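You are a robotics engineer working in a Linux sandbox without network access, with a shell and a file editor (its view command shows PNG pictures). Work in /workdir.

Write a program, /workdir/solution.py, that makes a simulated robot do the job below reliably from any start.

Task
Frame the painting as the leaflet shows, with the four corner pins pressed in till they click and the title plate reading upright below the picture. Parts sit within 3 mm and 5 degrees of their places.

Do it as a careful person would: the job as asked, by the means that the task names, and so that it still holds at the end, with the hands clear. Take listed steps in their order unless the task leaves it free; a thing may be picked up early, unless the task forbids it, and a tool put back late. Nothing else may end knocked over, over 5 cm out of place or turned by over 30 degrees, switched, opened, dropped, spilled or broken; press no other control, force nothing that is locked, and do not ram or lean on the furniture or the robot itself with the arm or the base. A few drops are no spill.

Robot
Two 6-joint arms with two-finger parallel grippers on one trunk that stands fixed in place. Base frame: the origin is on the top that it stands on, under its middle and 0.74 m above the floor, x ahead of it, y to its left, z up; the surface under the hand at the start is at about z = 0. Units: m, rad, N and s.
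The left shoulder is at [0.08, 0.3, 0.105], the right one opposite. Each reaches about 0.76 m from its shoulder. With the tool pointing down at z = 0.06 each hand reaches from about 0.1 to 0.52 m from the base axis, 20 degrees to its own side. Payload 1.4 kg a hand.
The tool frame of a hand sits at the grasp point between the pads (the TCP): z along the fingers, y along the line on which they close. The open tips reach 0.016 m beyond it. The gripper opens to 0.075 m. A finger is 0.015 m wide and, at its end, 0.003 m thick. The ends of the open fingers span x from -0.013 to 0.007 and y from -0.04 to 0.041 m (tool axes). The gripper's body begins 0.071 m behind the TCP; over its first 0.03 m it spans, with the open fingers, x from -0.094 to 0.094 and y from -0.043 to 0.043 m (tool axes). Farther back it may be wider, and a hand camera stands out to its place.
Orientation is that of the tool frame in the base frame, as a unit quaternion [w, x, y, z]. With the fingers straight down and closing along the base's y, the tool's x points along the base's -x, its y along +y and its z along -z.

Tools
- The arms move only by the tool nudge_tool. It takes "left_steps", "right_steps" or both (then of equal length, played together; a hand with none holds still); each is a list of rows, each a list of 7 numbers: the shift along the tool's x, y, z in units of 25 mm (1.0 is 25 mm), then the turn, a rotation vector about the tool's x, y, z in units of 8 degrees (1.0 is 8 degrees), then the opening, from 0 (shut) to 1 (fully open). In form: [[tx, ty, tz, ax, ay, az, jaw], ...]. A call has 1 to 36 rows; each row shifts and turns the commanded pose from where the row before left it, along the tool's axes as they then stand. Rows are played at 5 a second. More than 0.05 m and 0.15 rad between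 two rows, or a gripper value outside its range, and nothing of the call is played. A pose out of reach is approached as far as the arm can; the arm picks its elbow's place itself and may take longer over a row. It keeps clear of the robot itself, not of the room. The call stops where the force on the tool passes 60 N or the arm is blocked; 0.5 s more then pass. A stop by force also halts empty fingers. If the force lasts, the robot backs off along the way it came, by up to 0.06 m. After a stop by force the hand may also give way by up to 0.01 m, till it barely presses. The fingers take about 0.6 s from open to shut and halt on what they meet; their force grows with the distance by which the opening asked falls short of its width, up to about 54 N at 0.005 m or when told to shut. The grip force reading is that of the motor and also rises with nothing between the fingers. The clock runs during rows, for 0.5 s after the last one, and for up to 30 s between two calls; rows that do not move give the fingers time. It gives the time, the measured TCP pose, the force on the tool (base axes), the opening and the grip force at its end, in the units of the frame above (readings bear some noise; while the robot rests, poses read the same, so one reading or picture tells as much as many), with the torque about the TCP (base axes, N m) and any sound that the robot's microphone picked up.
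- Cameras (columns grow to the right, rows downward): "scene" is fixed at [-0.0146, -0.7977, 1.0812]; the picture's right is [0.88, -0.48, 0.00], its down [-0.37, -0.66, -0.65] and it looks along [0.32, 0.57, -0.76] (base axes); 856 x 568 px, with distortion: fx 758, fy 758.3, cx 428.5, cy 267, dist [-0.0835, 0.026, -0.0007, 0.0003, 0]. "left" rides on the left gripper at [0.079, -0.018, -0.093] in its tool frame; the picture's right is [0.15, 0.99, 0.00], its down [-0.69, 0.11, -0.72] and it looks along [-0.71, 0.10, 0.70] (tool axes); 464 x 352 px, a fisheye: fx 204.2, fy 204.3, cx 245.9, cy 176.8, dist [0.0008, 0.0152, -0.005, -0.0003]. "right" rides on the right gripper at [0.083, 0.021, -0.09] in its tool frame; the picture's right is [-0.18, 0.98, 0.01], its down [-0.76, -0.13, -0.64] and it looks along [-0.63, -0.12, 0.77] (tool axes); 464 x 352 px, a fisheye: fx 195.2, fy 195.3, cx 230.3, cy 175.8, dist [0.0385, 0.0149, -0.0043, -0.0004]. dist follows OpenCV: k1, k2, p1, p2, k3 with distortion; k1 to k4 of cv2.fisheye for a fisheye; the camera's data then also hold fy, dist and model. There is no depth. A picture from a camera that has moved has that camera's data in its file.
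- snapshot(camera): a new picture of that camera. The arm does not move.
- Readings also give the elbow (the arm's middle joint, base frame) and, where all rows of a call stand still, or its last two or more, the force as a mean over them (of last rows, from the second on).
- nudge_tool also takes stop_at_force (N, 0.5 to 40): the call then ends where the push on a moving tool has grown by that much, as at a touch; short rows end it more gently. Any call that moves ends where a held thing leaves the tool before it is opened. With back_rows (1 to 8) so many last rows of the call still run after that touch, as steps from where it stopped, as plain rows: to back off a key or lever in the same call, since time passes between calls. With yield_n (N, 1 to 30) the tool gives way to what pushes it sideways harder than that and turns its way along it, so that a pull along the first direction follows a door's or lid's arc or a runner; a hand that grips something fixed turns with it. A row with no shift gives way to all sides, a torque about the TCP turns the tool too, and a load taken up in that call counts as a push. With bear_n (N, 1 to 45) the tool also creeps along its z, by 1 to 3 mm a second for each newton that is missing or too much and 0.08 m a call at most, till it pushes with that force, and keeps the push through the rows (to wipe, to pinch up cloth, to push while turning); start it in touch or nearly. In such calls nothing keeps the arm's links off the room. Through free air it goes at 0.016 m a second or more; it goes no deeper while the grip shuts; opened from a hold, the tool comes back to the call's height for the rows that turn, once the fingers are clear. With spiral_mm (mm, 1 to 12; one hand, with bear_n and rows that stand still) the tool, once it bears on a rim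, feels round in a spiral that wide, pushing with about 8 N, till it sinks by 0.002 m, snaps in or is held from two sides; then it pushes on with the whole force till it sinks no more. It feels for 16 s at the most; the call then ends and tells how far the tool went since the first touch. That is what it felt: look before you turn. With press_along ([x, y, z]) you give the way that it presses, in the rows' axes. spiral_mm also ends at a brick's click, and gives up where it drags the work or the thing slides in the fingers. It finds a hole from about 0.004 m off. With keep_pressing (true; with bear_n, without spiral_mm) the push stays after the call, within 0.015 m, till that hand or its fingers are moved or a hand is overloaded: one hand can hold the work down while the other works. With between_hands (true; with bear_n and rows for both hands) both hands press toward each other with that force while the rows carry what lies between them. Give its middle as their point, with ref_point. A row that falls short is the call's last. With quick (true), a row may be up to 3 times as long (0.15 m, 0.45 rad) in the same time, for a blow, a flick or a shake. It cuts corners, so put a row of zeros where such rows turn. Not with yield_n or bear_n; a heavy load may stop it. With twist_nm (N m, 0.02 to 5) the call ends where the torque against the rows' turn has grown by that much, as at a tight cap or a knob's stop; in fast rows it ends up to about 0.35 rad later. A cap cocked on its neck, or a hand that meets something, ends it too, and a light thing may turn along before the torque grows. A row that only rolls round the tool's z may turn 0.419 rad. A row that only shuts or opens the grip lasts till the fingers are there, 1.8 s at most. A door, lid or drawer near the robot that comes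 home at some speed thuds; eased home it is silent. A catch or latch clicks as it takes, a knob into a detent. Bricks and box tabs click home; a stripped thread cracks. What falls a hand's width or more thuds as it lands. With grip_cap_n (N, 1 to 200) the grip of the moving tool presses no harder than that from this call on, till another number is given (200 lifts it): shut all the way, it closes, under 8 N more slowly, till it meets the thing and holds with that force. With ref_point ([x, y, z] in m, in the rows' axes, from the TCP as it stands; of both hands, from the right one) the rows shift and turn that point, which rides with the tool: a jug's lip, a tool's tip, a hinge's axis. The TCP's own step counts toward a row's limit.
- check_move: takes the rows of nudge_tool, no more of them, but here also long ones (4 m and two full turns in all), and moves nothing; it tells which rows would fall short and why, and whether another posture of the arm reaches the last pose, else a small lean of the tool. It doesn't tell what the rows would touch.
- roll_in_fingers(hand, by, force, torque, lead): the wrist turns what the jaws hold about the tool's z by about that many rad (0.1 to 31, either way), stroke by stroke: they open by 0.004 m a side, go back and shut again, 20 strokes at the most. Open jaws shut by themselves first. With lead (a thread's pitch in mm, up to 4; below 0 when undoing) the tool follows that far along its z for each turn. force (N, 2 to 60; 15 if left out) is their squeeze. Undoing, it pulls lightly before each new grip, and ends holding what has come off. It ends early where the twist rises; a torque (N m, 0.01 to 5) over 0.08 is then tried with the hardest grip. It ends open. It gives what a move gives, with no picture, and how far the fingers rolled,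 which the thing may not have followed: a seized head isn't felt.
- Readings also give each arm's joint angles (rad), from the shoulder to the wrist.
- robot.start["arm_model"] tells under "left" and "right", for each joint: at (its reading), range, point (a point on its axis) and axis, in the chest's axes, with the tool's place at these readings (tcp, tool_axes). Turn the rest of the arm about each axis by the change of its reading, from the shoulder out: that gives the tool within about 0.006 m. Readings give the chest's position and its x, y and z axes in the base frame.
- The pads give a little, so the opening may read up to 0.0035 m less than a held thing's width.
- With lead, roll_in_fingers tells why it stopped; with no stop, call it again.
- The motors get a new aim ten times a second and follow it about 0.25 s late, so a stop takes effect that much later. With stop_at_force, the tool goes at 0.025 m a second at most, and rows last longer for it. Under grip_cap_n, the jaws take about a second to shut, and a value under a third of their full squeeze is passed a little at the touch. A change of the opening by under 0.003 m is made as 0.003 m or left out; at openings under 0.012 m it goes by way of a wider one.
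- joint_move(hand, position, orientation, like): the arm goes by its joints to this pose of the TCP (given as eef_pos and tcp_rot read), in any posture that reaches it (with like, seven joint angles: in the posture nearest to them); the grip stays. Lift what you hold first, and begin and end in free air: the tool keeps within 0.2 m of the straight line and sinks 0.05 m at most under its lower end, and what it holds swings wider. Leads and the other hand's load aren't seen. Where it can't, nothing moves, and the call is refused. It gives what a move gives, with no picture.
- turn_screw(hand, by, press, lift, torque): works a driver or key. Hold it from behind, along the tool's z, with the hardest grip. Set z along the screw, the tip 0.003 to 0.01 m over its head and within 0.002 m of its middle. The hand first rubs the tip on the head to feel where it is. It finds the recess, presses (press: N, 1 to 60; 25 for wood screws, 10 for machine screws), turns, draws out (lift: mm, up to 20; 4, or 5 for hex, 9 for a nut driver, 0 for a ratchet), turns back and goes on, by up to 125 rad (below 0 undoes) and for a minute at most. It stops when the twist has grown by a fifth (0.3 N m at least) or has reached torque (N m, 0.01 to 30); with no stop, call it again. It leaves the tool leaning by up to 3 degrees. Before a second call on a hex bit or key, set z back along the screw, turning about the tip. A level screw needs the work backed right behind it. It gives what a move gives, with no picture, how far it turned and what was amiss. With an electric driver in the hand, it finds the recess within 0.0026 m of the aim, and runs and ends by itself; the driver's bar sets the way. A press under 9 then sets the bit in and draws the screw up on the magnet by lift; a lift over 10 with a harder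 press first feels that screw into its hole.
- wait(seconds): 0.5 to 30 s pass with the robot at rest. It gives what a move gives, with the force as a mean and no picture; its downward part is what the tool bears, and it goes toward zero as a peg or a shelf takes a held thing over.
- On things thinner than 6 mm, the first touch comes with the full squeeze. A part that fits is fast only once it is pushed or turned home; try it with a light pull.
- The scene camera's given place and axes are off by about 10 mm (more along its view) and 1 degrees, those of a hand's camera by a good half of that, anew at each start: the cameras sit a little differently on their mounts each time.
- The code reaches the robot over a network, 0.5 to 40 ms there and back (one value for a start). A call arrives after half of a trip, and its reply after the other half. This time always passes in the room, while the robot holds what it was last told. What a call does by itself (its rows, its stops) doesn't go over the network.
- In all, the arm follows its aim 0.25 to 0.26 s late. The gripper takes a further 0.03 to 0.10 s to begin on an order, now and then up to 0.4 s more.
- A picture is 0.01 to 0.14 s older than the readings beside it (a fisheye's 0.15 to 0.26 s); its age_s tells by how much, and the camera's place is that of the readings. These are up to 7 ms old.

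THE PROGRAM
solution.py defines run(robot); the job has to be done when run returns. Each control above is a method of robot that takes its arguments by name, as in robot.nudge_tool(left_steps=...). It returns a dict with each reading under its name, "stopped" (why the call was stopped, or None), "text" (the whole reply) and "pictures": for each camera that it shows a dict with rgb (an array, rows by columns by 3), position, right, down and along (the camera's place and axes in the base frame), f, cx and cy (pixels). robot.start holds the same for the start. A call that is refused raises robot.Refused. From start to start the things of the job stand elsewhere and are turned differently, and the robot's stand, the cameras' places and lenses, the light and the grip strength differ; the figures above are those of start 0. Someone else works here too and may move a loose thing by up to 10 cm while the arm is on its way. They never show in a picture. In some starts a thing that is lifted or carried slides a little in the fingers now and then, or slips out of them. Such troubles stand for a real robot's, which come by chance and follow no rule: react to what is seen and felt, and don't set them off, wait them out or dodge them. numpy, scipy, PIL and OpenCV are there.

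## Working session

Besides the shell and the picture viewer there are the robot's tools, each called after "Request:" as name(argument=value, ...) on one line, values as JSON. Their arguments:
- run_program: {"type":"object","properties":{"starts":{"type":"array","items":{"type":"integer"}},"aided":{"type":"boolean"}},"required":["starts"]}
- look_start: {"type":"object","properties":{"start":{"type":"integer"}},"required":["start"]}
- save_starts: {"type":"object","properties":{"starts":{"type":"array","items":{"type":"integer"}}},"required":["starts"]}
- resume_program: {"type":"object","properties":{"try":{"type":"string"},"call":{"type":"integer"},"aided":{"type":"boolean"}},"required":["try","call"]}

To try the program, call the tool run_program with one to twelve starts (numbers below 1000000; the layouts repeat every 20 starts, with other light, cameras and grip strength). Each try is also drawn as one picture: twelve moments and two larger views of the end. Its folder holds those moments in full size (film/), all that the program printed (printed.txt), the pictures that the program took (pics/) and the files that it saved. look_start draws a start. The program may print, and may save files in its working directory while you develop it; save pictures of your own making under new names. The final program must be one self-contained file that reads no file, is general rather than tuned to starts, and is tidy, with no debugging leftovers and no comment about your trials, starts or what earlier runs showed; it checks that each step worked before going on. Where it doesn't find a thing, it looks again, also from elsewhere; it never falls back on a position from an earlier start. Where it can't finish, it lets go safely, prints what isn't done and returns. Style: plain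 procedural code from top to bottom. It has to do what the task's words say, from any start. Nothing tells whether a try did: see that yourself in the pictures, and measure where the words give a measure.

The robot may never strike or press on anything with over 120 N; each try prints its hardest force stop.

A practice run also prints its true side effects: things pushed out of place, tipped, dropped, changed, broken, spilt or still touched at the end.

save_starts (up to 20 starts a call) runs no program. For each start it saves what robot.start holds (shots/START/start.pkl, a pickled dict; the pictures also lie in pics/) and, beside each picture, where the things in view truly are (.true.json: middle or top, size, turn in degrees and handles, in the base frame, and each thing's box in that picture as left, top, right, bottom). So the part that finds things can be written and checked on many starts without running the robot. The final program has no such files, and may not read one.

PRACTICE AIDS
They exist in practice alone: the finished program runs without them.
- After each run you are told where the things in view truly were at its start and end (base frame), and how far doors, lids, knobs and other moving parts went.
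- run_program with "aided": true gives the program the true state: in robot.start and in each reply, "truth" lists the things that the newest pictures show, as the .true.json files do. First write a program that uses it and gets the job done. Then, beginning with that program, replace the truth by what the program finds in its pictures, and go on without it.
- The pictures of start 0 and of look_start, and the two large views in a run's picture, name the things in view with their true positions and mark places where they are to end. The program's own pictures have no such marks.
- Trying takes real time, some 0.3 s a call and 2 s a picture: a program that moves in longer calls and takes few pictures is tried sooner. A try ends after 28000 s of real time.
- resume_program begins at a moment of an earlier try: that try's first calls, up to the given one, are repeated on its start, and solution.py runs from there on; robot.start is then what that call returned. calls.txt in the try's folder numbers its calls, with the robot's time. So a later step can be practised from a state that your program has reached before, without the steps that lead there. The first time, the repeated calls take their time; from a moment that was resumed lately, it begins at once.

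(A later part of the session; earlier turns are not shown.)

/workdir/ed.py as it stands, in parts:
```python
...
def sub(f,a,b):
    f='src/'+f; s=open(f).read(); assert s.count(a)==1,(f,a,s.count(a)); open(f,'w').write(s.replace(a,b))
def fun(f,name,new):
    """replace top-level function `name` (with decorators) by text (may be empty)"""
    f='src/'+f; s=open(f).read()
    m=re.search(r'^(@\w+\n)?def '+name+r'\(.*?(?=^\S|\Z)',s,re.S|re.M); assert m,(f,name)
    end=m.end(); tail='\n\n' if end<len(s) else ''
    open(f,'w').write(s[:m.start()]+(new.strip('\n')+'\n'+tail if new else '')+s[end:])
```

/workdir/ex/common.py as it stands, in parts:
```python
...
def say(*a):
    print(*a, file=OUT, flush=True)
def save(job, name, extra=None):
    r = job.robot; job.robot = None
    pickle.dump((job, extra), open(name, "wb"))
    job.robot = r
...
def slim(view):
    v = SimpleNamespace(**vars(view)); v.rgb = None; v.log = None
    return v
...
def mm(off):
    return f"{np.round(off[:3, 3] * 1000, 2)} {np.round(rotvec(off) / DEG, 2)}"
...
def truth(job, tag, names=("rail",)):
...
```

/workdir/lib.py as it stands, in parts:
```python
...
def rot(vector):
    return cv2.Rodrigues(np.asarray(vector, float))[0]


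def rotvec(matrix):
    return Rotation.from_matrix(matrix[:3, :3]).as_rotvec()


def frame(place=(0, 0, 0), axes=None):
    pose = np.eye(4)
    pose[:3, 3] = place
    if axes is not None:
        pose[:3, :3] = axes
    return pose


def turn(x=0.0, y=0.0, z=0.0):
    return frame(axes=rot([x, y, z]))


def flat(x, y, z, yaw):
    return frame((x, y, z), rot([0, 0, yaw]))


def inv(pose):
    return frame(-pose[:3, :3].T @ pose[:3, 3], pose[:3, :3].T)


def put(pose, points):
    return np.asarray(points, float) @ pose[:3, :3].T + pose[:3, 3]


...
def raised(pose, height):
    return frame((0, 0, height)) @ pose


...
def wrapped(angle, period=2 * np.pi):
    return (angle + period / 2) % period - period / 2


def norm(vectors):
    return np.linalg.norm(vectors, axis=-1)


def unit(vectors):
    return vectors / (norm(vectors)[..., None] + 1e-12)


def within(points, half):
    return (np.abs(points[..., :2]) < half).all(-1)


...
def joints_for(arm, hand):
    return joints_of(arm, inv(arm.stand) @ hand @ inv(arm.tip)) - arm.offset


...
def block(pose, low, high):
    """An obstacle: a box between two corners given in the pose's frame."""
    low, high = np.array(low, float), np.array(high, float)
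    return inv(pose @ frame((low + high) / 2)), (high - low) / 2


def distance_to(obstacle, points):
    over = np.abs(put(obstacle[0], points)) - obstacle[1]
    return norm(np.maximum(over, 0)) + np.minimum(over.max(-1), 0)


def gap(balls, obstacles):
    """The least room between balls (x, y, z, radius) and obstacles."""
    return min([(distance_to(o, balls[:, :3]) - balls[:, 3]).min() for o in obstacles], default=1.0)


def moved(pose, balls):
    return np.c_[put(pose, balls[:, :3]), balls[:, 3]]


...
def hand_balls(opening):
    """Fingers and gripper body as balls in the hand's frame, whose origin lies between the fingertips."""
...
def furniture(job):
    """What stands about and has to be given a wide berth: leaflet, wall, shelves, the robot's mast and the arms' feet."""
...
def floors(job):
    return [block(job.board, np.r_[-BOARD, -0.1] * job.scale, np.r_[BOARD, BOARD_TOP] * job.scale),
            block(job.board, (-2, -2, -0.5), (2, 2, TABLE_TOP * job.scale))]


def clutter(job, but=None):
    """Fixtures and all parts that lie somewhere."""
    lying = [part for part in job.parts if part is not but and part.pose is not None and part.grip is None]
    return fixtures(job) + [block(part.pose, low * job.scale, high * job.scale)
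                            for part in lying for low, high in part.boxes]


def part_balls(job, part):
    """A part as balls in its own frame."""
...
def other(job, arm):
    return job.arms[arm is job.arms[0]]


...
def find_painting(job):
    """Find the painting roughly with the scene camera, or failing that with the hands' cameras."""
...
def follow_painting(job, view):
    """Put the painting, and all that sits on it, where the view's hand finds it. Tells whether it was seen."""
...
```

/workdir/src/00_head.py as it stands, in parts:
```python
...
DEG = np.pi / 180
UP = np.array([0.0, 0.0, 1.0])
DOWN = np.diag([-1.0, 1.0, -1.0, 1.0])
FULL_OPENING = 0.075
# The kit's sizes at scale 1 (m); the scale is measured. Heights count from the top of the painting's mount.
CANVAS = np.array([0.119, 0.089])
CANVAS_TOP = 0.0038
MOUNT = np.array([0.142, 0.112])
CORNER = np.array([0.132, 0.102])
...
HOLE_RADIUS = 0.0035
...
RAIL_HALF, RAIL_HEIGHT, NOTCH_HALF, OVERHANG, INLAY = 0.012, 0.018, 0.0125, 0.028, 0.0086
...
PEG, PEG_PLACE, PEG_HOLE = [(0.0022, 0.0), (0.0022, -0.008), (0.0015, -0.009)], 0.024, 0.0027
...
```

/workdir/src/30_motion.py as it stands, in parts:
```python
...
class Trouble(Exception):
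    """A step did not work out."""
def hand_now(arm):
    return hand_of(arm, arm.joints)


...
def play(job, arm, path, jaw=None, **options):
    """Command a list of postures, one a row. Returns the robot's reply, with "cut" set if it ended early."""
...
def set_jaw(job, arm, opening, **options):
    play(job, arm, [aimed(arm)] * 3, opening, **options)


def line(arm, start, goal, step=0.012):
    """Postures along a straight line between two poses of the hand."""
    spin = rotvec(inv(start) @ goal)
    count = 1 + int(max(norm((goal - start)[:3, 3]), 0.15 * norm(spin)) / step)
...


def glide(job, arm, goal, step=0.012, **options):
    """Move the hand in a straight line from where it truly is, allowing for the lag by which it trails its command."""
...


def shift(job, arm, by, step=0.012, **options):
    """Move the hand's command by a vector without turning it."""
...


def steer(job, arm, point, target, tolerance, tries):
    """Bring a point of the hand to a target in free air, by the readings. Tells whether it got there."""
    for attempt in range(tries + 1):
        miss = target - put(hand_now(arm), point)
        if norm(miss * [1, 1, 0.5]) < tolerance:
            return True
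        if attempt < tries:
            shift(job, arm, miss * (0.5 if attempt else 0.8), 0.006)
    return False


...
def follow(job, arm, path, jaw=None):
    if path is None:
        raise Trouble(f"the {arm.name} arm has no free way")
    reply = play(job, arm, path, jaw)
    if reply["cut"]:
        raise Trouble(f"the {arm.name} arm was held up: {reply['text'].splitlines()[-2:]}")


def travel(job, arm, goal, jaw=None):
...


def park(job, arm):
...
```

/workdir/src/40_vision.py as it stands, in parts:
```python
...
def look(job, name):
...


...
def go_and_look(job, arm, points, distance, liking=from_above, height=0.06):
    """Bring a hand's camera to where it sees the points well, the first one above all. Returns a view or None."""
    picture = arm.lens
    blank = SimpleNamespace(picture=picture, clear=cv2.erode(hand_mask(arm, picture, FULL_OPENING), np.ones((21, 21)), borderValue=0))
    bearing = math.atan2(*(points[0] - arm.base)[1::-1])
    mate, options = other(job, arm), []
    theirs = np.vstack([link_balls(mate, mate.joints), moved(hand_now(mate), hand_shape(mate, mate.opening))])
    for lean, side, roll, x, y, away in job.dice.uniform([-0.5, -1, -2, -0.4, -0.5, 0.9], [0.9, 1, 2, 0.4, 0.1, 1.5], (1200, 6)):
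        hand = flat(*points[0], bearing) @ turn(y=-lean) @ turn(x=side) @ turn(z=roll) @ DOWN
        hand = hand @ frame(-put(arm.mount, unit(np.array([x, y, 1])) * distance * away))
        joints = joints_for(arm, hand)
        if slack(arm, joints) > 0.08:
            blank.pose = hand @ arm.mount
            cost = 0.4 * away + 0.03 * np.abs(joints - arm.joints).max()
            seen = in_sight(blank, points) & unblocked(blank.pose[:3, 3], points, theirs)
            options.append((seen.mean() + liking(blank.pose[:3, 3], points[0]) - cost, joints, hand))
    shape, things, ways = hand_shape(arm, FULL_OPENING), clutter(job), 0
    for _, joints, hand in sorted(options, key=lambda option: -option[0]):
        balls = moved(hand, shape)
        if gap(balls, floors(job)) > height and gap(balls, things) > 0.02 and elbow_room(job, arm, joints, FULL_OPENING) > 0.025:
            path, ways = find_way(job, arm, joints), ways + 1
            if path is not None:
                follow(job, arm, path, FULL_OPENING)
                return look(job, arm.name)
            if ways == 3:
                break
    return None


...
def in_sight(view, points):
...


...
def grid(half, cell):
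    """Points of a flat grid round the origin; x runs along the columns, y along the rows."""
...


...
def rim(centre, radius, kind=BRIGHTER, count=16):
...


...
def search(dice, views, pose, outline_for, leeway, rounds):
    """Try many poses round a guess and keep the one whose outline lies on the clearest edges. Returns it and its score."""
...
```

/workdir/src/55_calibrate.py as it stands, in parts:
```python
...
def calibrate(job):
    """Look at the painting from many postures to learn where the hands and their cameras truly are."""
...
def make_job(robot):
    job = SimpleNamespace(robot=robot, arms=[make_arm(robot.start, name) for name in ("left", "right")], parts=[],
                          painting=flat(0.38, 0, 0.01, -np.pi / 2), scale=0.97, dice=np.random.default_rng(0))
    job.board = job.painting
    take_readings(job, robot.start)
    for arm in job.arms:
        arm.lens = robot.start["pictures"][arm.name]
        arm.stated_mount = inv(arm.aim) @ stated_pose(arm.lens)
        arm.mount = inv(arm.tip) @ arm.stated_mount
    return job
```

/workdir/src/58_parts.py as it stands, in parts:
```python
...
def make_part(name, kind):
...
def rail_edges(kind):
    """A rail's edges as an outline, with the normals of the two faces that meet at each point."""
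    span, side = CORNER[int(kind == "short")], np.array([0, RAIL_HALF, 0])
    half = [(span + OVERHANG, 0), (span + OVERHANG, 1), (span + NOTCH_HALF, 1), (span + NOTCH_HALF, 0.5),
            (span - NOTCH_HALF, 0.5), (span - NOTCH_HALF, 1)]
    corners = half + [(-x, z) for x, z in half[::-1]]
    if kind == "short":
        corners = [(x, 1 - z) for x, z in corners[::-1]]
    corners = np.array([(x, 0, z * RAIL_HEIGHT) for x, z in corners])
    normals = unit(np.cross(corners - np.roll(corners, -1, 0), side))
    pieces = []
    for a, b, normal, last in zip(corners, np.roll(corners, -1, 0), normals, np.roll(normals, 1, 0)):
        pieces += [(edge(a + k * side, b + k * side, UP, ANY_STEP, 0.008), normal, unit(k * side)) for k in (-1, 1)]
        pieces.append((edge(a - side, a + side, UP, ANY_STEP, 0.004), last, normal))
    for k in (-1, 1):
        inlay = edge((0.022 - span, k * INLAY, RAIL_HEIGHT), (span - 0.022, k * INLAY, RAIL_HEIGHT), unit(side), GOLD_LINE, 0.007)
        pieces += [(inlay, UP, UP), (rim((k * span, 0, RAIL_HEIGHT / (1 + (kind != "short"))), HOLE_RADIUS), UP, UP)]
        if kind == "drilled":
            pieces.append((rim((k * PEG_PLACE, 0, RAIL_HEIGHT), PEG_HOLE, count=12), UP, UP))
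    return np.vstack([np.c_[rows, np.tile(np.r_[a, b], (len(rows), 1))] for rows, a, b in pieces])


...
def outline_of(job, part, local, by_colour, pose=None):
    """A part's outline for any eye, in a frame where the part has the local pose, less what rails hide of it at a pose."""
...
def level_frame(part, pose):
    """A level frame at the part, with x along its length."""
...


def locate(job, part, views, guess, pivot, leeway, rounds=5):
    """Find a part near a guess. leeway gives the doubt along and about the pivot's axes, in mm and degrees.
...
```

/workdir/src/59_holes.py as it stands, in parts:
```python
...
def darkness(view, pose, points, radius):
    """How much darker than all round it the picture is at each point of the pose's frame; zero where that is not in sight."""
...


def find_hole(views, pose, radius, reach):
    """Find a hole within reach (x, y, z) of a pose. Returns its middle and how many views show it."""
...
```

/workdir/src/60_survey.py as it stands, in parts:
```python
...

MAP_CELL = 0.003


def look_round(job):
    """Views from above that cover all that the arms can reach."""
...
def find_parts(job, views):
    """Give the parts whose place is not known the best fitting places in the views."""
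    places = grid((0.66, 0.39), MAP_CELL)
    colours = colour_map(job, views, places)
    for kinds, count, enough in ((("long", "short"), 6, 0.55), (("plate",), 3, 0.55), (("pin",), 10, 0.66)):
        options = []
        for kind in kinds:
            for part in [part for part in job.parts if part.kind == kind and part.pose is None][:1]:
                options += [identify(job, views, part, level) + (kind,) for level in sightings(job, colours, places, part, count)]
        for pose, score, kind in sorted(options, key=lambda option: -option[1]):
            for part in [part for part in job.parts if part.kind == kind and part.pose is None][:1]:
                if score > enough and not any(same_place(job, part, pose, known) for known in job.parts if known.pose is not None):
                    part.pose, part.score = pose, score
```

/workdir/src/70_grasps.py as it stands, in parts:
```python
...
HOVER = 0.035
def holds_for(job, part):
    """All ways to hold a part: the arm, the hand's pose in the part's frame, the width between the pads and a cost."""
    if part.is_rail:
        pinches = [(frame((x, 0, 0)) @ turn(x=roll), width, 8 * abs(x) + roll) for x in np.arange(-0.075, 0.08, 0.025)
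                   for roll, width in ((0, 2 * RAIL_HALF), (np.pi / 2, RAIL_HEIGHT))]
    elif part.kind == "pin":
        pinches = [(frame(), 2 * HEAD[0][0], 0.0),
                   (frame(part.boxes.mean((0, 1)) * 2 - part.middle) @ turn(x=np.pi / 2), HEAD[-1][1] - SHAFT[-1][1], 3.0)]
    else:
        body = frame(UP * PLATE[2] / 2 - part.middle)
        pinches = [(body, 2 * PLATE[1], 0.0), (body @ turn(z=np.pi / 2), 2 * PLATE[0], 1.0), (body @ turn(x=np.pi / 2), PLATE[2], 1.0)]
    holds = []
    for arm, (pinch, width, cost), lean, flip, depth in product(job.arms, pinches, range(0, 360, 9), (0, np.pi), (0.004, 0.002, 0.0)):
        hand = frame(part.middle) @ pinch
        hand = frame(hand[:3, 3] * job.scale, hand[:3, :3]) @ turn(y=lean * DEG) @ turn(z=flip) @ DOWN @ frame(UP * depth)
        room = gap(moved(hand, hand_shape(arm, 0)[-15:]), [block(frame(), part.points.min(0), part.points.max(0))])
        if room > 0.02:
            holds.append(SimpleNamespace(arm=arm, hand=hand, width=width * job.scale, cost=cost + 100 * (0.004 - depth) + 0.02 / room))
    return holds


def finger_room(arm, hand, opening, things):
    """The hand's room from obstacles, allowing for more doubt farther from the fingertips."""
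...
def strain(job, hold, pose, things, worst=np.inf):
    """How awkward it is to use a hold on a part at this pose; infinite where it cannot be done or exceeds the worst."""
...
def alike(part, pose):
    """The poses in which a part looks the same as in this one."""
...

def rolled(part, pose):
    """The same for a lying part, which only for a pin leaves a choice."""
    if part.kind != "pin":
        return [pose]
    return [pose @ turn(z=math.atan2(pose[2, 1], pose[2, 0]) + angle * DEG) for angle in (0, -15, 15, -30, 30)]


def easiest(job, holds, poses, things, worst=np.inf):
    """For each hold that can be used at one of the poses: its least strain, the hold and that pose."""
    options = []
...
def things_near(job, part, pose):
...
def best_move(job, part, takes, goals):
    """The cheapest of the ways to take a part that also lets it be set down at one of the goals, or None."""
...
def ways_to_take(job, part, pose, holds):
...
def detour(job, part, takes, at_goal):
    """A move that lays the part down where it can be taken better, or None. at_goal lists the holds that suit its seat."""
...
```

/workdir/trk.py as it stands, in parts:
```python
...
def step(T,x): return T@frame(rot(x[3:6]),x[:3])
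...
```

```bash
cd /workdir
cat > src/72_handling.py <<'E'


# ---------------------------------------------------------------- taking and carrying

def hover(job, arm, hand, jaw=None):
    """Go to just above a pose of the hand, with the other arm out of the way, and take a picture."""
    park(job, other(job, arm))
    travel(job, arm, joints_for(arm, raised(hand, HOVER)), jaw)
    return look(job, arm.name)


def lower(job, arm, hand, tolerance=0.0012):
    """Come down from above to a pose in free air, correcting on the way."""
    for height in (0.02, 0.008):
        glide(job, arm, raised(hand, height), 0.006)
    steer(job, arm, np.zeros(3), hand[:3, 3], tolerance, 5)


def rise(job, arm, back=(0, 0, 0), height=HOVER):
    """Draw back from a touch, then go straight up."""
    start = frame(back) @ hand_now(arm)
    play(job, arm, [joints_for(arm, start)] * 2 + line(arm, start, raised(start, height + 0.005), 0.006))


def widest_opening(job, part, hold, hand, most=0.026):
    """How far the fingers can open round a part without touching anything else."""
    things = clutter(job, part)
    for extra in np.arange(most, 0.008, -0.003):
        if min(finger_room(hold.arm, raised(hand, up), hold.width + extra, things) for up in (0, 0.01, 0.02)) > 0.003:
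            return hold.width + extra
    return hold.width + 0.008


def take(job, part, move):
    """Pick a part up, after a last look at it from just above. Tells whether it is in the hand."""
    hold, arm = move.hold, move.hold.arm
    planned = move.start @ hold.hand
    pinch = inv(part.pose) @ planned
    if not find_again(job, part, [hover(job, arm, planned, FULL_OPENING)]):
        return False
    hand = part.pose @ pinch
    say("take", part.name, arm.name, "score", round(part.score, 2), mm(inv(planned) @ hand), "cost", round(move.cost, 1), hand[:3, 2].round(2))  #DEBUG
    if norm((hand - planned)[:3, 3]) > 0.009 or norm(rotvec(inv(planned) @ hand)) > 0.2:
        return False
    set_jaw(job, arm, widest_opening(job, part, hold, hand))
    lower(job, arm, hand)
    set_jaw(job, arm, 0.0)
    off = inv(hand_now(arm)) @ hand
    say("  opening", arm.opening, round(hold.width, 4), mm(off))  #DEBUG
    if not -0.004 < arm.opening - hold.width < 0.0015:
        set_jaw(job, arm, max(arm.opening, hold.width) + 0.008)
        rise(job, arm)
        return False
    arm.held, part.hold, part.seat = part, hold, None
    part.grip = frame(off[:3, 3] * [1, 0, 1], rot(rotvec(off) * [0, 1, 0])) @ inv(hold.hand)
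    rise(job, arm)
    return True


def check_grip(job, arm, view):
    """Make sure that the part is still held, and see how it has slid in the fingers."""
    part = arm.held
    if arm.opening < 0.003:
        part.pose = part.grip = arm.held = None
        raise Trouble(f"the {part.name} slipped out of the fingers")
    hand = view.pose @ inv(arm.mount)
    pose, score = locate(job, part, [view], hand @ part.grip, hand, (4, 0.7, 1.5, 0.7, 2 if part.is_rail else 5, 0.7), 10)
    say("  in hand", round(score, 2), mm(inv(hand) @ pose @ inv(part.grip)), arm.opening)  #DEBUG
    keep("hand", job, part, view)  #DEBUG
    if score > 0.4:
        part.grip = inv(hand) @ pose


def bring(job, arm, goal):
    """Carry the held part to just above a pose given in the painting's frame."""
    for _ in range(3):
        planned = job.painting @ goal @ inv(arm.held.grip)
        view = hover(job, arm, planned)
        follow_painting(job, view)
        check_grip(job, arm, view)
        if norm((job.painting @ goal @ inv(arm.held.grip) - planned)[:3, 3]) < 0.012:
            return view
    raise Trouble("the painting or the part in the hand keeps moving")


def let_go(job, arm, extra=0.01):
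    part = arm.held
    part.pose, part.grip, arm.held = hand_now(arm) @ part.grip, None, None
    set_jaw(job, arm, arm.opening + extra)


def lay_down(job, arm, pose):
    """Lay the held part down at a free place."""
    check_grip(job, arm, hover(job, arm, pose @ inv(arm.held.grip)))
    lower(job, arm, raised(pose, 0.001) @ inv(arm.held.grip), 0.002)
    let_go(job, arm)
    rise(job, arm)


def empty_hands(job):
    """Lay down whatever is held."""
    for arm in job.arms:
        part = arm.held
        if part is not None:
            rise(job, arm, height=0.02)
            hold = SimpleNamespace(arm=arm, hand=inv(part.grip), width=part.hold.width, cost=0.0)
            move = detour(job, part, [(0.0, hold, None), (1.0, part.hold, None)], [])
            if move is None:
                raise Trouble(f"there is no place to lay the {part.name} down")
            lay_down(job, arm, move.goal)


def slide(job, arm, way, target):
    """Move the hand in a direction till it is level with a point, or till something holds it back by a few newtons."""
    for stroke in range(6):
        short = (target - hand_now(arm)[:3, 3]) @ way
        if short > 0.0005:
            shift(job, arm, way * (min(0.7 * short + 0.0005, 0.0025) if stroke else short), 0.0015)


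def poke_pose(job, spot, way):
    """The arm whose shut fingertips best push on a spot in a level direction, with its poses before and at the touch."""
    best, things = (np.inf, None, None, None), [thing for thing in clutter(job) + floors(job) if distance_to(thing, spot) < 0.2]
    for arm, yaw, lean, side in product(job.arms, range(0, 360, 15), range(-40, 41, 10), range(-30, 31, 15)):
        hand = flat(*spot, math.atan2(way[1], way[0]) + yaw * DEG) @ turn(y=lean * DEG) @ turn(x=side * DEG) @ DOWN
        balls = moved(hand, hand_balls(0))
        ahead, height = (balls[:, :3] - spot) @ way + balls[:, 3], balls[:, 2] - spot[2]
        tip, flank = ahead[height < 0.006].max(), ahead[height < 0.016].max()
        hold = SimpleNamespace(arm=arm, hand=frame(-way * (flank + 0.008)) @ hand, width=0.0, cost=400 * (flank - tip))
        cost = strain(job, hold, frame(), things, best[0])
        if cost < best[0]:
            best = cost, arm, hold.hand, frame(-way * (tip + flank) / 2) @ hand
    return best[1:]


def poke(job, spot, way, distance):
    """Push lightly on a spot with the shut fingertips; spot and direction are in the painting's frame. Tells whether a hand could."""
    arm, start, touch = poke_pose(job, put(job.painting, spot), job.painting[:3, :3] @ way)
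    if arm is None:
        return False
    start, end = inv(job.painting) @ start, put(inv(job.painting), touch[:3, 3]) + np.multiply(way, distance)
    follow_painting(job, hover(job, arm, job.painting @ start, 0.0))
    lower(job, arm, job.painting @ start)
    slide(job, arm, job.painting[:3, :3] @ way, put(job.painting, end))
    say("  poke", arm.name, start[:3, 2].round(2), start[:3, 0].round(2), ((put(inv(job.painting), hand_now(arm)[:3, 3]) - end) * 1000).round(1), arm.force)  #DEBUG
    rise(job, arm, job.painting[:3, :3] @ way * -0.006)
    return True


def jostle(job, part):
    """Push a part that the fingers cannot get round toward more open ground."""
    balls, things = moved(part.pose, part_balls(job, part)), clutter(job, part) + furniture(job)
    strokes = [(ball, rot(UP * angle * DEG)[:, 0]) for ball in balls[::1 + len(balls) // 6] for angle in range(0, 360, 30)]
    strokes.sort(key=lambda stroke: job.dice.uniform(0, 0.005) - gap(moved(frame(0.025 * stroke[1]), balls), things))
    for ball, way in strokes:
        spot = np.r_[ball[:2], put(part.pose, part.middle)[2] - 0.003] - way * ball[3]
        track = np.c_[np.linspace(spot - 0.012 * way, spot + 0.022 * way, 9), np.full(9, 0.004)]
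        if gap(track, things) > 0.002 and poke(job, put(inv(job.painting), spot), way @ job.painting[:3, :3], 0.025):
            return
    raise Trouble(f"the {part.name} lies where no hand can get at it")


def fetch(job, parts, goals_for):
    """Get one of the parts into a hand, held so that it can be put at one of its goals. Returns the arm and that goal.

    goals_for(part) lists the goals in the painting's frame. Where need be, the part is laid down and taken anew.
    """
    part, detours = None, 0
    for attempt in range(10):
        if part is None or attempt % 3 == 0:
            find_all(job, parts)
            part = min((part for part in parts if part.pose is not None), key=lambda part: handiness(job, part, goals_for(part)))
        if not inspect(job, part):
            part = None
            continue
        move, last = next_move(job, part, [job.painting @ goal for goal in goals_for(part)], detours)
        say("plan", part.name, put(inv(job.board), part.pose[:3, 3]).round(3), move and (round(move.cost, 1), last))  #DEBUG
        if move is None:
            jostle(job, part)
        elif take(job, part, move):
            if last:
                return move.hold.arm, inv(job.painting) @ move.goal
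            lay_down(job, move.hold.arm, move.goal)
            detours += 1
    raise Trouble(f"the {parts[0].name} could not be picked up")
E
cat > src/80_rails.py <<'E'


# ---------------------------------------------------------------- the rails

SHY = 0.012


def seat_of(job, kind, side):
    """A rail's place in the painting's frame, on the side where x or y has the given sign."""
    return flat(0, side * CORNER[1] * job.scale, 0, 0) if kind == "long" else flat(side * CORNER[0] * job.scale, 0, 0, np.pi / 2)


def holes_of(job, part, pose):
    """The upper ends of a rail's two pin holes."""
    return put(pose, np.array([[k * part.span, 0, RAIL_HEIGHT / (1 + (part.kind == "long"))] for k in (-1, 1)]) * job.scale)


def misses(job, part):
    """How far a laid rail's two holes are from their places, in the painting's frame."""
    return holes_of(job, part, inv(job.painting) @ part.pose) - holes_of(job, part, part.seat)


def see_rail(job, part):
    """Measure how a rail lies at its seat, by its holes and its outline. Returns its roll."""
    guesses = holes_of(job, part, job.painting @ part.seat)
    views = views_of_painting(job, guesses, 0.16)
    short = part.kind == "short"
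    found = [find_hole(views, frame(guess, job.painting[:3, :3]) @ frame((0, -0.005 * short, 0.001 + 0.004 * short)),
                       HOLE_RADIUS * job.scale, (0.012, 0.008 + 0.007 * short, 0.003 + 0.006 * short)) for guess in guesses]
    keep("rail", job, part, views)  #DEBUG
    if min(count for _, count in found) < 2:
        part.seat = None
        raise Trouble(f"the {part.name} does not lie as it should")
    (a, _), (b, _) = found
    along = unit(b - a)
    across = unit(np.cross(UP, along))
    top = frame((a + b) / 2, np.c_[along, across, np.cross(along, across)])
    local = frame(-holes_of(job, part, frame()).mean(0))
    outline = outline_of(job, part, local, True, top @ local)
    roll = max(np.arange(-32, 33, 4) * DEG, key=lambda roll: search(job.dice, views, top @ turn(x=roll), outline, np.full(6, 1e-6), 1)[1])
    part.pose = top @ turn(x=roll) @ local
    say("  see", part.name, (misses(job, part) * 1000).round(1).tolist(), round(roll / DEG), [c for _, c in found], [v.agree for v in views]); truth(job, "")  #DEBUG
    return roll


def clear_the_way(job):
    """Lay aside what lies where the frame is to be, the uppermost first."""
    reach = (CORNER + OVERHANG) * job.scale + 0.012
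    for _ in range(12):
        zone = block(job.painting, (-reach[0], -reach[1] - 0.025, -0.03), (*reach, 0.05))
        loose = [part for part in job.parts if part.pose is not None and part.seat is None]
        in_the_way = [part for part in loose if gap(moved(part.pose, part_balls(job, part)), [zone]) < 0]
        if not in_the_way:
            return
        part = max(in_the_way, key=lambda part: put(part.pose, part.middle)[2])
        if inspect(job, part):
            holds = holds_for(job, part)
            move = detour(job, part, ways_to_take(job, part, part.pose, holds), [(0.0, hold, None) for hold in holds[::5]])
            say("clear", part.name, move and move.cost)  #DEBUG
            if move is None:
                jostle(job, part)
            elif take(job, part, move):
                lay_down(job, move.hold.arm, move.goal)


def lay_long_rail(job, part, side):
    """Set a long rail down beside the raised canvas and draw it against it with the outer finger."""
    seat = seat_of(job, "long", side)
    arm, goal = fetch(job, [part], lambda part: alike(part, frame((0, side * 0.005, 0.0015)) @ seat))
    bring(job, arm, goal)
    hand, inward = job.painting @ goal @ inv(part.grip), -side * job.painting[:3, 1]
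    lower(job, arm, hand)
    truth(job, "held")  #DEBUG
    let_go(job, arm, 0.005)
    truth(job, "free")  #DEBUG
    slide(job, arm, UP, hand[:3, 3] + 0.002 * UP)
    slide(job, arm, inward, hand[:3, 3] + 0.009 * inward)
    say("  swept", ((hand_now(arm) - hand)[:3, 3] @ job.painting[:3, :3] * 1000).round(1), arm.force)  #DEBUG
    rise(job, arm, -0.003 * inward)
    part.seat = seat
    see_rail(job, part)
    if (np.abs(misses(job, part) + (0, side * 0.0003, 0)) > (0.006, 0.0022, 0.0025)).any():
        raise Trouble(f"the {part.name} does not lie along the canvas")


def lap(job, arm, goal, side):
    """Work the held short rail into the long rails' notches: its inner edge dips in first and sweeps them into line."""
    part, out = arm.held, side * job.painting[:3, 0]
    notches = [side * misses(job, rail)[:, 0].mean() for rail in job.parts if rail.kind == "long"]
    level = frame(axes=(turn(y=side * 16 * DEG) @ goal)[:3, :3])

    def hand(outward, depth, roll):
        place = side * (CORNER[0] * job.scale + outward), -SHY, (RAIL_HEIGHT + RAIL_HALF * math.sin(roll * DEG)) * job.scale - depth
        return job.painting @ frame(place) @ turn(y=-side * roll * DEG) @ level @ inv(part.grip)

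    def rep(tag): say("  ", tag, ((put(inv(job.painting) @ hand_now(arm), part.grip[:3, 3]) - (side * CORNER[0] * job.scale, 0, 0)) * 1000).round(1), arm.force); truth(job, tag)  #DEBUG
    lower(job, arm, hand(max(notches) + 0.006, 0.003, 16), 0.0009)
    rep("lowered")  #DEBUG
    swept = hand(min(notches) - 0.003, 0.003, 16)
    slide(job, arm, -out, swept[:3, 3])
    rep("swept")  #DEBUG
    glide(job, arm, frame(out * ((hand_now(arm) - swept)[:3, 3] @ out)) @ hand(min(notches) - 0.007, 0.007, 0), 0.003)
    rep("down")  #DEBUG
    first = not any(rail.seat is not None for rail in job.parts if rail.kind == "short")
    slide(job, arm, out, hand(0.002 if first else 0.0025, 0.007, 0)[:3, 3])
    rep("back")  #DEBUG


def lay_short_rail(job, side):
    """Lap a short rail a little shy of its place, then push it along by its end till it drops flush."""
    seat = seat_of(job, "short", side)
    loose = [part for part in job.parts if part.kind == "short" and not part.done]
    tried = [part for part in loose if part.pose is not None and within(put(inv(job.painting), part.pose[:3, 3]), MOUNT + 0.02)]
    dipped = frame(seat[:3, 3] + (side * 0.004, -SHY, RAIL_HEIGHT * job.scale)) @ turn(y=-side * 16 * DEG) @ turn(z=np.pi / 2)
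    arm, goal = fetch(job, tried or loose, lambda part: alike(part, dipped))
    part = arm.held
    bring(job, arm, goal)
    lap(job, arm, goal, side)
    let_go(job, arm)
    rise(job, arm)
    part.seat = seat
    for attempt in range(5):
        roll = see_rail(job, part)
        x, y, z = misses(job, part).T
        if abs(roll) > 13 * DEG:
            break
        if z.max() < 0.002:
            part.done = True
            return
        if z.max() > 0.0055:
            end = put(inv(job.painting) @ part.pose, np.array([-part.span - OVERHANG, 0, 0.003]) * job.scale)
            poke(job, end, (0, 1, 0), max(0.0015 - y.mean(), 0) + 0.001 * attempt)
        else:
            inner = put(inv(job.painting) @ part.pose, np.array([0, side * RAIL_HALF, 0.005]) * job.scale)
            poke(job, inner, (side, 0, 0), max(-side * x) + 0.002)
    raise Trouble(f"the {part.name} does not drop into the notches")
E
cat > src/62_looks.py <<'E'


def find_all(job, parts):
    """Make sure that at least one of the parts has been found, looking round again where none has."""
    for _ in range(3):
        if any(part.pose is not None for part in parts):
            return
        find_parts(job, look_round(job))
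    if all(part.pose is None for part in parts):
        raise Trouble(f"the {parts[0].name} was not found")


def find_again(job, part, views):
    """Refine a part's pose in fresh views, or search them for it where it has moved. Tells whether it was found."""
    leeway = dict(pin=(6, 6, 1.5, 0.1, 5, 12), plate=(5, 5, 1.5, 4, 2, 5)).get(part.kind, (5, 5, 1.5, 0.5, 1.5, 4))
    pose, part.score = locate(job, part, views, part.pose, level_frame(part, part.pose), leeway, 8)
    keep("again", job, part, views)  #DEBUG
    part.pose = pose if part.score > ENOUGH[part.kind] else None
    if part.pose is None:
        say("  not at its place", part.name, round(part.score, 2))  #DEBUG
        part.seat = None
        find_parts(job, views)
    return part.pose is not None


def nearer_arm_first(job, point):
    return sorted(job.arms, key=lambda arm: norm(arm.base - point))


def close_look(job, points, distance, liking=from_above, height=0.05):
    """A view of the points by the nearer arm that is free and can take one, or None."""
    for arm in nearer_arm_first(job, points[0]):
        if arm.held is None:
            if other(job, arm).held is None:
                park(job, other(job, arm))
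            view = go_and_look(job, arm, points, distance, liking, height)
            if view is not None:
                return view
    return None


def inspect(job, part):
    """Take a close look at a lying part. Returns the view if the part was found in it."""
    points = put(part.pose, np.vstack([part.middle, part.points[::5]]) * job.scale)
    view = close_look(job, points, 0.17 if part.is_rail else 0.15)
    if view is None:
        raise Trouble(f"no camera can get near the {part.name}")
    return view if find_again(job, part, [view]) else None


def views_of_painting(job, marks, distance):
    """Views tied to the canvas that show each of the marks on the frame from two well separated sides."""
    views, rings = [], np.vstack([rim(mark, 0.012, count=12)[:, :3] for mark in marks])
    points = np.vstack([marks.mean(0), rings, put(job.painting, grid(CANVAS * job.scale * 0.7, 0.07).reshape(-1, 3))])

    def liking(eye, target):
        apart = [norm(unit(eye - mark) - unit(view.pose[:3, 3] - mark)) for view in views for mark in marks]
        return 0.5 * min(apart + [0.8]) + min(unit(eye - marks)[:, 2].min(), 0.65)

    for _ in range(4):
        view = close_look(job, points, distance, liking)
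        if view is not None and (anchor if views else follow_painting)(job, view):
            views.append(view)
        if np.min(sum(in_sight(view, rings).reshape(len(marks), -1).all(1) for view in views)) >= 2:
            break
    if not views:
        raise Trouble("the painting is out of sight")
    return views


def sort_long_rails(job):
    """Returns the plain long rail and the one that is drilled for the plate."""
    rails = [part for part in job.parts if part.kind == "long"]
    for part in rails:
        find_all(job, [part])
        view = inspect(job, part)
        if view is None:
            raise Trouble(f"the {part.name} has gone from its place")
        places = grid((0.006, 0.003), 0.001).reshape(-1, 3) + UP * RAIL_HEIGHT * job.scale
        part.drilled = sum(darkness(view, part.pose, places + (x * job.scale, 0, 0), PEG_HOLE) for x in (-PEG_PLACE, PEG_PLACE)).max()
    say("drilled", [round(part.drilled, 2) for part in rails])  #DEBUG
    return sorted(rails, key=lambda part: part.drilled)
E
python3 - <<'E'
from ed import *
sub('60_survey.py','MAP_CELL = 0.003\n','MAP_CELL = 0.003\nENOUGH = dict(long=0.52, short=0.52, plate=0.55, pin=0.66)\n')
sub('60_survey.py','for kinds, count, enough in ((("long", "short"), 6, 0.55), (("plate",), 3, 0.55), (("pin",), 10, 0.66)):','for kinds, count in ((("long", "short"), 6), (("plate",), 3), (("pin",), 10)):')
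sub('60_survey.py','score > enough','score > ENOUGH[kind]')
sub('40_vision.py','options.append((seen.mean() + liking','options.append((2 * seen.mean() + liking')
sub('58_parts.py','''        if kind == "drilled":
            pieces.append((rim((k * PEG_PLACE, 0, RAIL_HEIGHT), PEG_HOLE, count=12), UP, UP))
''','')
sub('70_grasps.py','''        pinches = [(frame((x, 0, 0)) @ turn(x=roll), width, 8 * abs(x) + roll) for x in np.arange(-0.075, 0.08, 0.025)
''','''        places = np.r_[np.arange(-0.075, 0.08, 0.025), -part.span - 0.02, part.span + 0.02]
        pinches = [(frame((x, 0, 0)) @ turn(x=roll), width, 8 * abs(x) + 3 * (abs(x) > 0.1) + roll) for x in places
''')
fun('70_grasps.py','rolled','''
def rolled(part, pose):
    """The poses that a lying part may have once the fingers have shut on it: they square a rail, and a pin is round."""
    if part.kind == "pin":
        return [pose @ turn(z=math.atan2(pose[2, 1], pose[2, 0]) + angle * DEG) for angle in (0, -15, 15, -30, 30)]
    if part.is_rail:
        return [pose @ frame(part.middle) @ turn(x=-wrapped(math.atan2(pose[2, 1], pose[2, 2]), np.pi / 2)) @ frame(-part.middle)]
    return [pose]
''')
open('src/70_grasps.py','a').write('''

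def handiness(job, part, goals):
    """A rough cost of getting the part to one of the goals, which are given in the painting's frame."""
    takes = ways_to_take(job, part, part.pose, holds_for(job, part))
    move = best_move(job, part, takes, [job.painting @ goal for goal in goals])
    return min(move.cost if move else 99, 7 + takes[0][0] if takes else 99)


def next_move(job, part, goals, detours):
    """The move that best brings the part on toward one of the goals, or None, and whether it ends there."""
    holds = holds_for(job, part)
    takes = ways_to_take(job, part, part.pose, holds)
    direct = best_move(job, part, takes, goals)
    if not takes or direct and direct.cost < 6 + 3 * detours:
        return direct, True
    other_way = detour(job, part, takes, easiest(job, holds, goals, things_near(job, part, goals[0])))
    if direct and (other_way is None or direct.cost < other_way.cost + 2 + 3 * detours):
        return direct, True
    return other_way, False
''')
sub('70_grasps.py','''    if part.is_rail:
        places''','''    if part.kind in job.holds:
        return job.holds[part.kind]
    if part.is_rail:
        places''')
sub('70_grasps.py','''    holds = []
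    for arm, (pinch''','''    holds = job.holds[part.kind] = []
    for arm, (pinch''')
sub('55_calibrate.py','parts=[],','holds={},\n                          parts=[make_part(name, kind) for name, kind, count in KIT for _ in range(count)],')
sub('00_head.py','CANVAS = np','KIT = [("long rail", "long", 2), ("short rail", "short", 2), ("title plate", "plate", 1), ("corner pin", "pin", 4)]\nCANVAS = np')
sub('30_motion.py','''f"the {arm.name} arm was held up: {reply['text'].splitlines()[-2:]}"''','''f"the {arm.name} arm was held up: {reply['stopped'] or 'out of reach'}"''')
sub('30_motion.py','''    for attempt in range(tries + 1):
        miss = target - put(hand_now(arm), point)
        if norm(miss * [1, 1, 0.5]) < tolerance:
            return True
        if attempt < tries:
            shift(job, arm, miss * (0.5 if attempt else 0.8), 0.006)
    return False''','''    for attempt in range(tries + 1):
        miss = target - put(hand_now(arm), point)
        if norm(miss * [1, 1, 0.7]) < tolerance:
            return True
        if attempt == tries or attempt and arm.force[2] > 12:
            return False
        shift(job, arm, miss * (0.5 if attempt else 0.8), 0.006)''')
E
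cat > src/90_run.py <<'E'


# ---------------------------------------------------------------- the job

def persist(job, step, *arguments):
    """Do a step, and where it goes wrong lay down what is held and begin it again."""
    for tries_left in range(5, -1, -1):
        try:
            empty_hands(job)
            return step(job, *arguments)
        except Trouble as trouble:
            say("TROUBLE", trouble)  #DEBUG
            if not tries_left:
                raise
E
cat >> ex/common.py <<'E'
KEPT = [0]
def keep(tag, job, part, views):
    views = views if isinstance(views, list) else [views]
    KEPT[0] += 1
    h = job.holds; job.holds = {}
    save(job, f"k{KEPT[0]:03d}_{tag}.pkl", (part, [slim(v) for v in views])); job.holds = h
def mark(job, name):
    save(job, name + ".pkl"); say("=== MARK", name, "call", job.robot.n, "t", job.robot.t, "real", round(time.time() - T0))
T0 = time.time()
class Counting:
    def __init__(self, robot, n): self.r, self.n, self.t, self.start, self.Refused = robot, n, 0, robot.start, robot.Refused
    def nudge_tool(self, **k):
        self.n += 1; r = self.r.nudge_tool(**k); self.t = r["time_s"]
        odd = {k: v for k, v in r.items() if "sound" in k or "hear" in k or "micro" in k}
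        if odd or r["stopped"]: say("   !", self.n, odd, r["stopped"])
        return r
    def snapshot(self, **k): self.n += 1; return self.r.snapshot(**k)
def run(robot):
    try:
        main(Counting(robot, globals().get("CALL", 0)))
    except Exception:
        say(traceback.format_exc())
E
cat > ex/rails.py <<'E'

def main(robot):
    job = make_job(robot)
    find_painting(job); calibrate(job); mark(job, "cal")
    find_parts(job, look_round(job))
    say([(p.kind, p.pose is not None and round(p.score, 2)) for p in job.parts])
    persist(job, clear_the_way)
    plain, drilled = persist(job, sort_long_rails); mark(job, "sorted")
    persist(job, lay_long_rail, plain, 1)
    persist(job, lay_long_rail, drilled, -1); mark(job, "long")
    for side in (1, -1):
        persist(job, lay_short_rail, side)
    mark(job, "short")
E
./build.sh ex/common.py ex/rails.py
```

```text
(no output)
```

Request:
run_program(starts=[2,4], aided=true)

```text
start 2: the program ran to its end; ended at 535 s after 303 calls; force stops 0; side effects: none; picture: runs/038_start2/film.png
truly, at the start (base frame, m): drilled frame rail middle [0.421, 0.276, 0.012], turned 174.0 degrees; long frame rail middle [0.412, 0.228, 0.012], turned 170.0 degrees; short frame rail middle [0.232, -0.174, 0.012], turned -9.0 degrees; short frame rail middle [0.365, -0.277, 0.012], turned 175.0 degrees; title plate middle [0.316, 0.34, 0.011], turned -10.0 degrees; corner pin middle [0.22, -0.387, 0.011], turned 140.0 degrees; corner pin middle [0.42, -0.403, 0.011], turned -23.0 degrees; corner pin middle [0.445, -0.323, 0.011], turned 137.0 degrees; corner pin middle [0.235, -0.348, 0.011], turned 42.0 degrees; framing board middle [0.392, -0.001, 0.015], turned -96.0 degrees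; mounted painting middle [0.392, -0.001, 0.009], turned -96.0 degrees; framing leaflet middle [0.66, -0.031, 0.122], turned -96.0 degrees
truly, at the end (base frame, m): drilled frame rail middle [0.297, 0.008, 0.02], turned 85.0 degrees; long frame rail middle [0.488, -0.016, 0.02], turned 84.0 degrees; short frame rail middle [0.347, 0.128, 0.027], turned -4.0 degrees; short frame rail middle [0.38, -0.126, 0.02], turned 173.0 degrees; corner pin middle [0.221, -0.386, 0.011], turned 50.0 degrees; corner pin middle [0.387, -0.385, 0.011], turned 67.0 degrees; corner pin middle [0.495, -0.355, 0.011], turned 47.0 degrees; corner pin middle [0.218, -0.358, 0.011], turned 131.0 degrees; mounted painting middle [0.393, -0.001, 0.009], turned -96.0 degrees; framing board middle [0.392, -0.001, 0.015], turned -96.0 degrees; framing leaflet middle [0.66, -0.031, 0.122], turned -96.0 degrees

start 4: the program ran to its end; ended at 889 s after 521 calls; force stops 0; side effects: none; picture: runs/038_start4/film.png
truly, at the start (base frame, m): drilled frame rail middle [0.346, 0.382, 0.009], turned -179.0 degrees; long frame rail middle [0.274, 0.312, 0.009], turned 2.0 degrees; short frame rail middle [0.316, -0.114, 0.009], turned -179.0 degrees; short frame rail middle [0.506, -0.178, 0.009], turned 19.0 degrees; title plate middle [0.42, 0.47, 0.009], turned 26.0 degrees; corner pin middle [0.367, -0.222, 0.009], turned -17.0 degrees; corner pin middle [0.378, -0.321, 0.005], turned 38.0 degrees; corner pin middle [0.231, -0.335, 0.005], turned -165.0 degrees; corner pin middle [0.506, -0.297, 0.009], turned 13.0 degrees; mounted painting middle [0.355, 0.106, 0.007], turned -87.0 degrees; framing board middle [0.355, 0.106, 0.013], turned -87.0 degrees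; framing leaflet middle [0.618, 0.121, 0.122], turned -87.0 degrees
truly, at the end (base frame, m): drilled frame rail middle [0.27, 0.107, 0.018], turned 90.0 degrees; long frame rail middle [0.464, 0.108, 0.018], turned -90.0 degrees; short frame rail middle [0.367, -0.018, 0.018], turned -180.0 degrees; short frame rail middle [0.368, 0.233, 0.018], turned -180.0 degrees; title plate middle [0.42, 0.47, 0.009], turned 26.0 degrees; corner pin middle [0.278, -0.199, 0.009], turned -107.0 degrees; corner pin middle [0.378, -0.321, 0.005], turned 38.0 degrees; corner pin middle [0.231, -0.335, 0.005], turned -165.0 degrees; corner pin middle [0.466, -0.302, 0.009], turned 103.0 degrees; mounted painting middle [0.366, 0.107, 0.007], turned -90.0 degrees; framing board middle [0.355, 0.106, 0.013], turned -87.0 degrees; framing leaflet middle [0.618, 0.121, 0.122], turned -87.0 degrees
```

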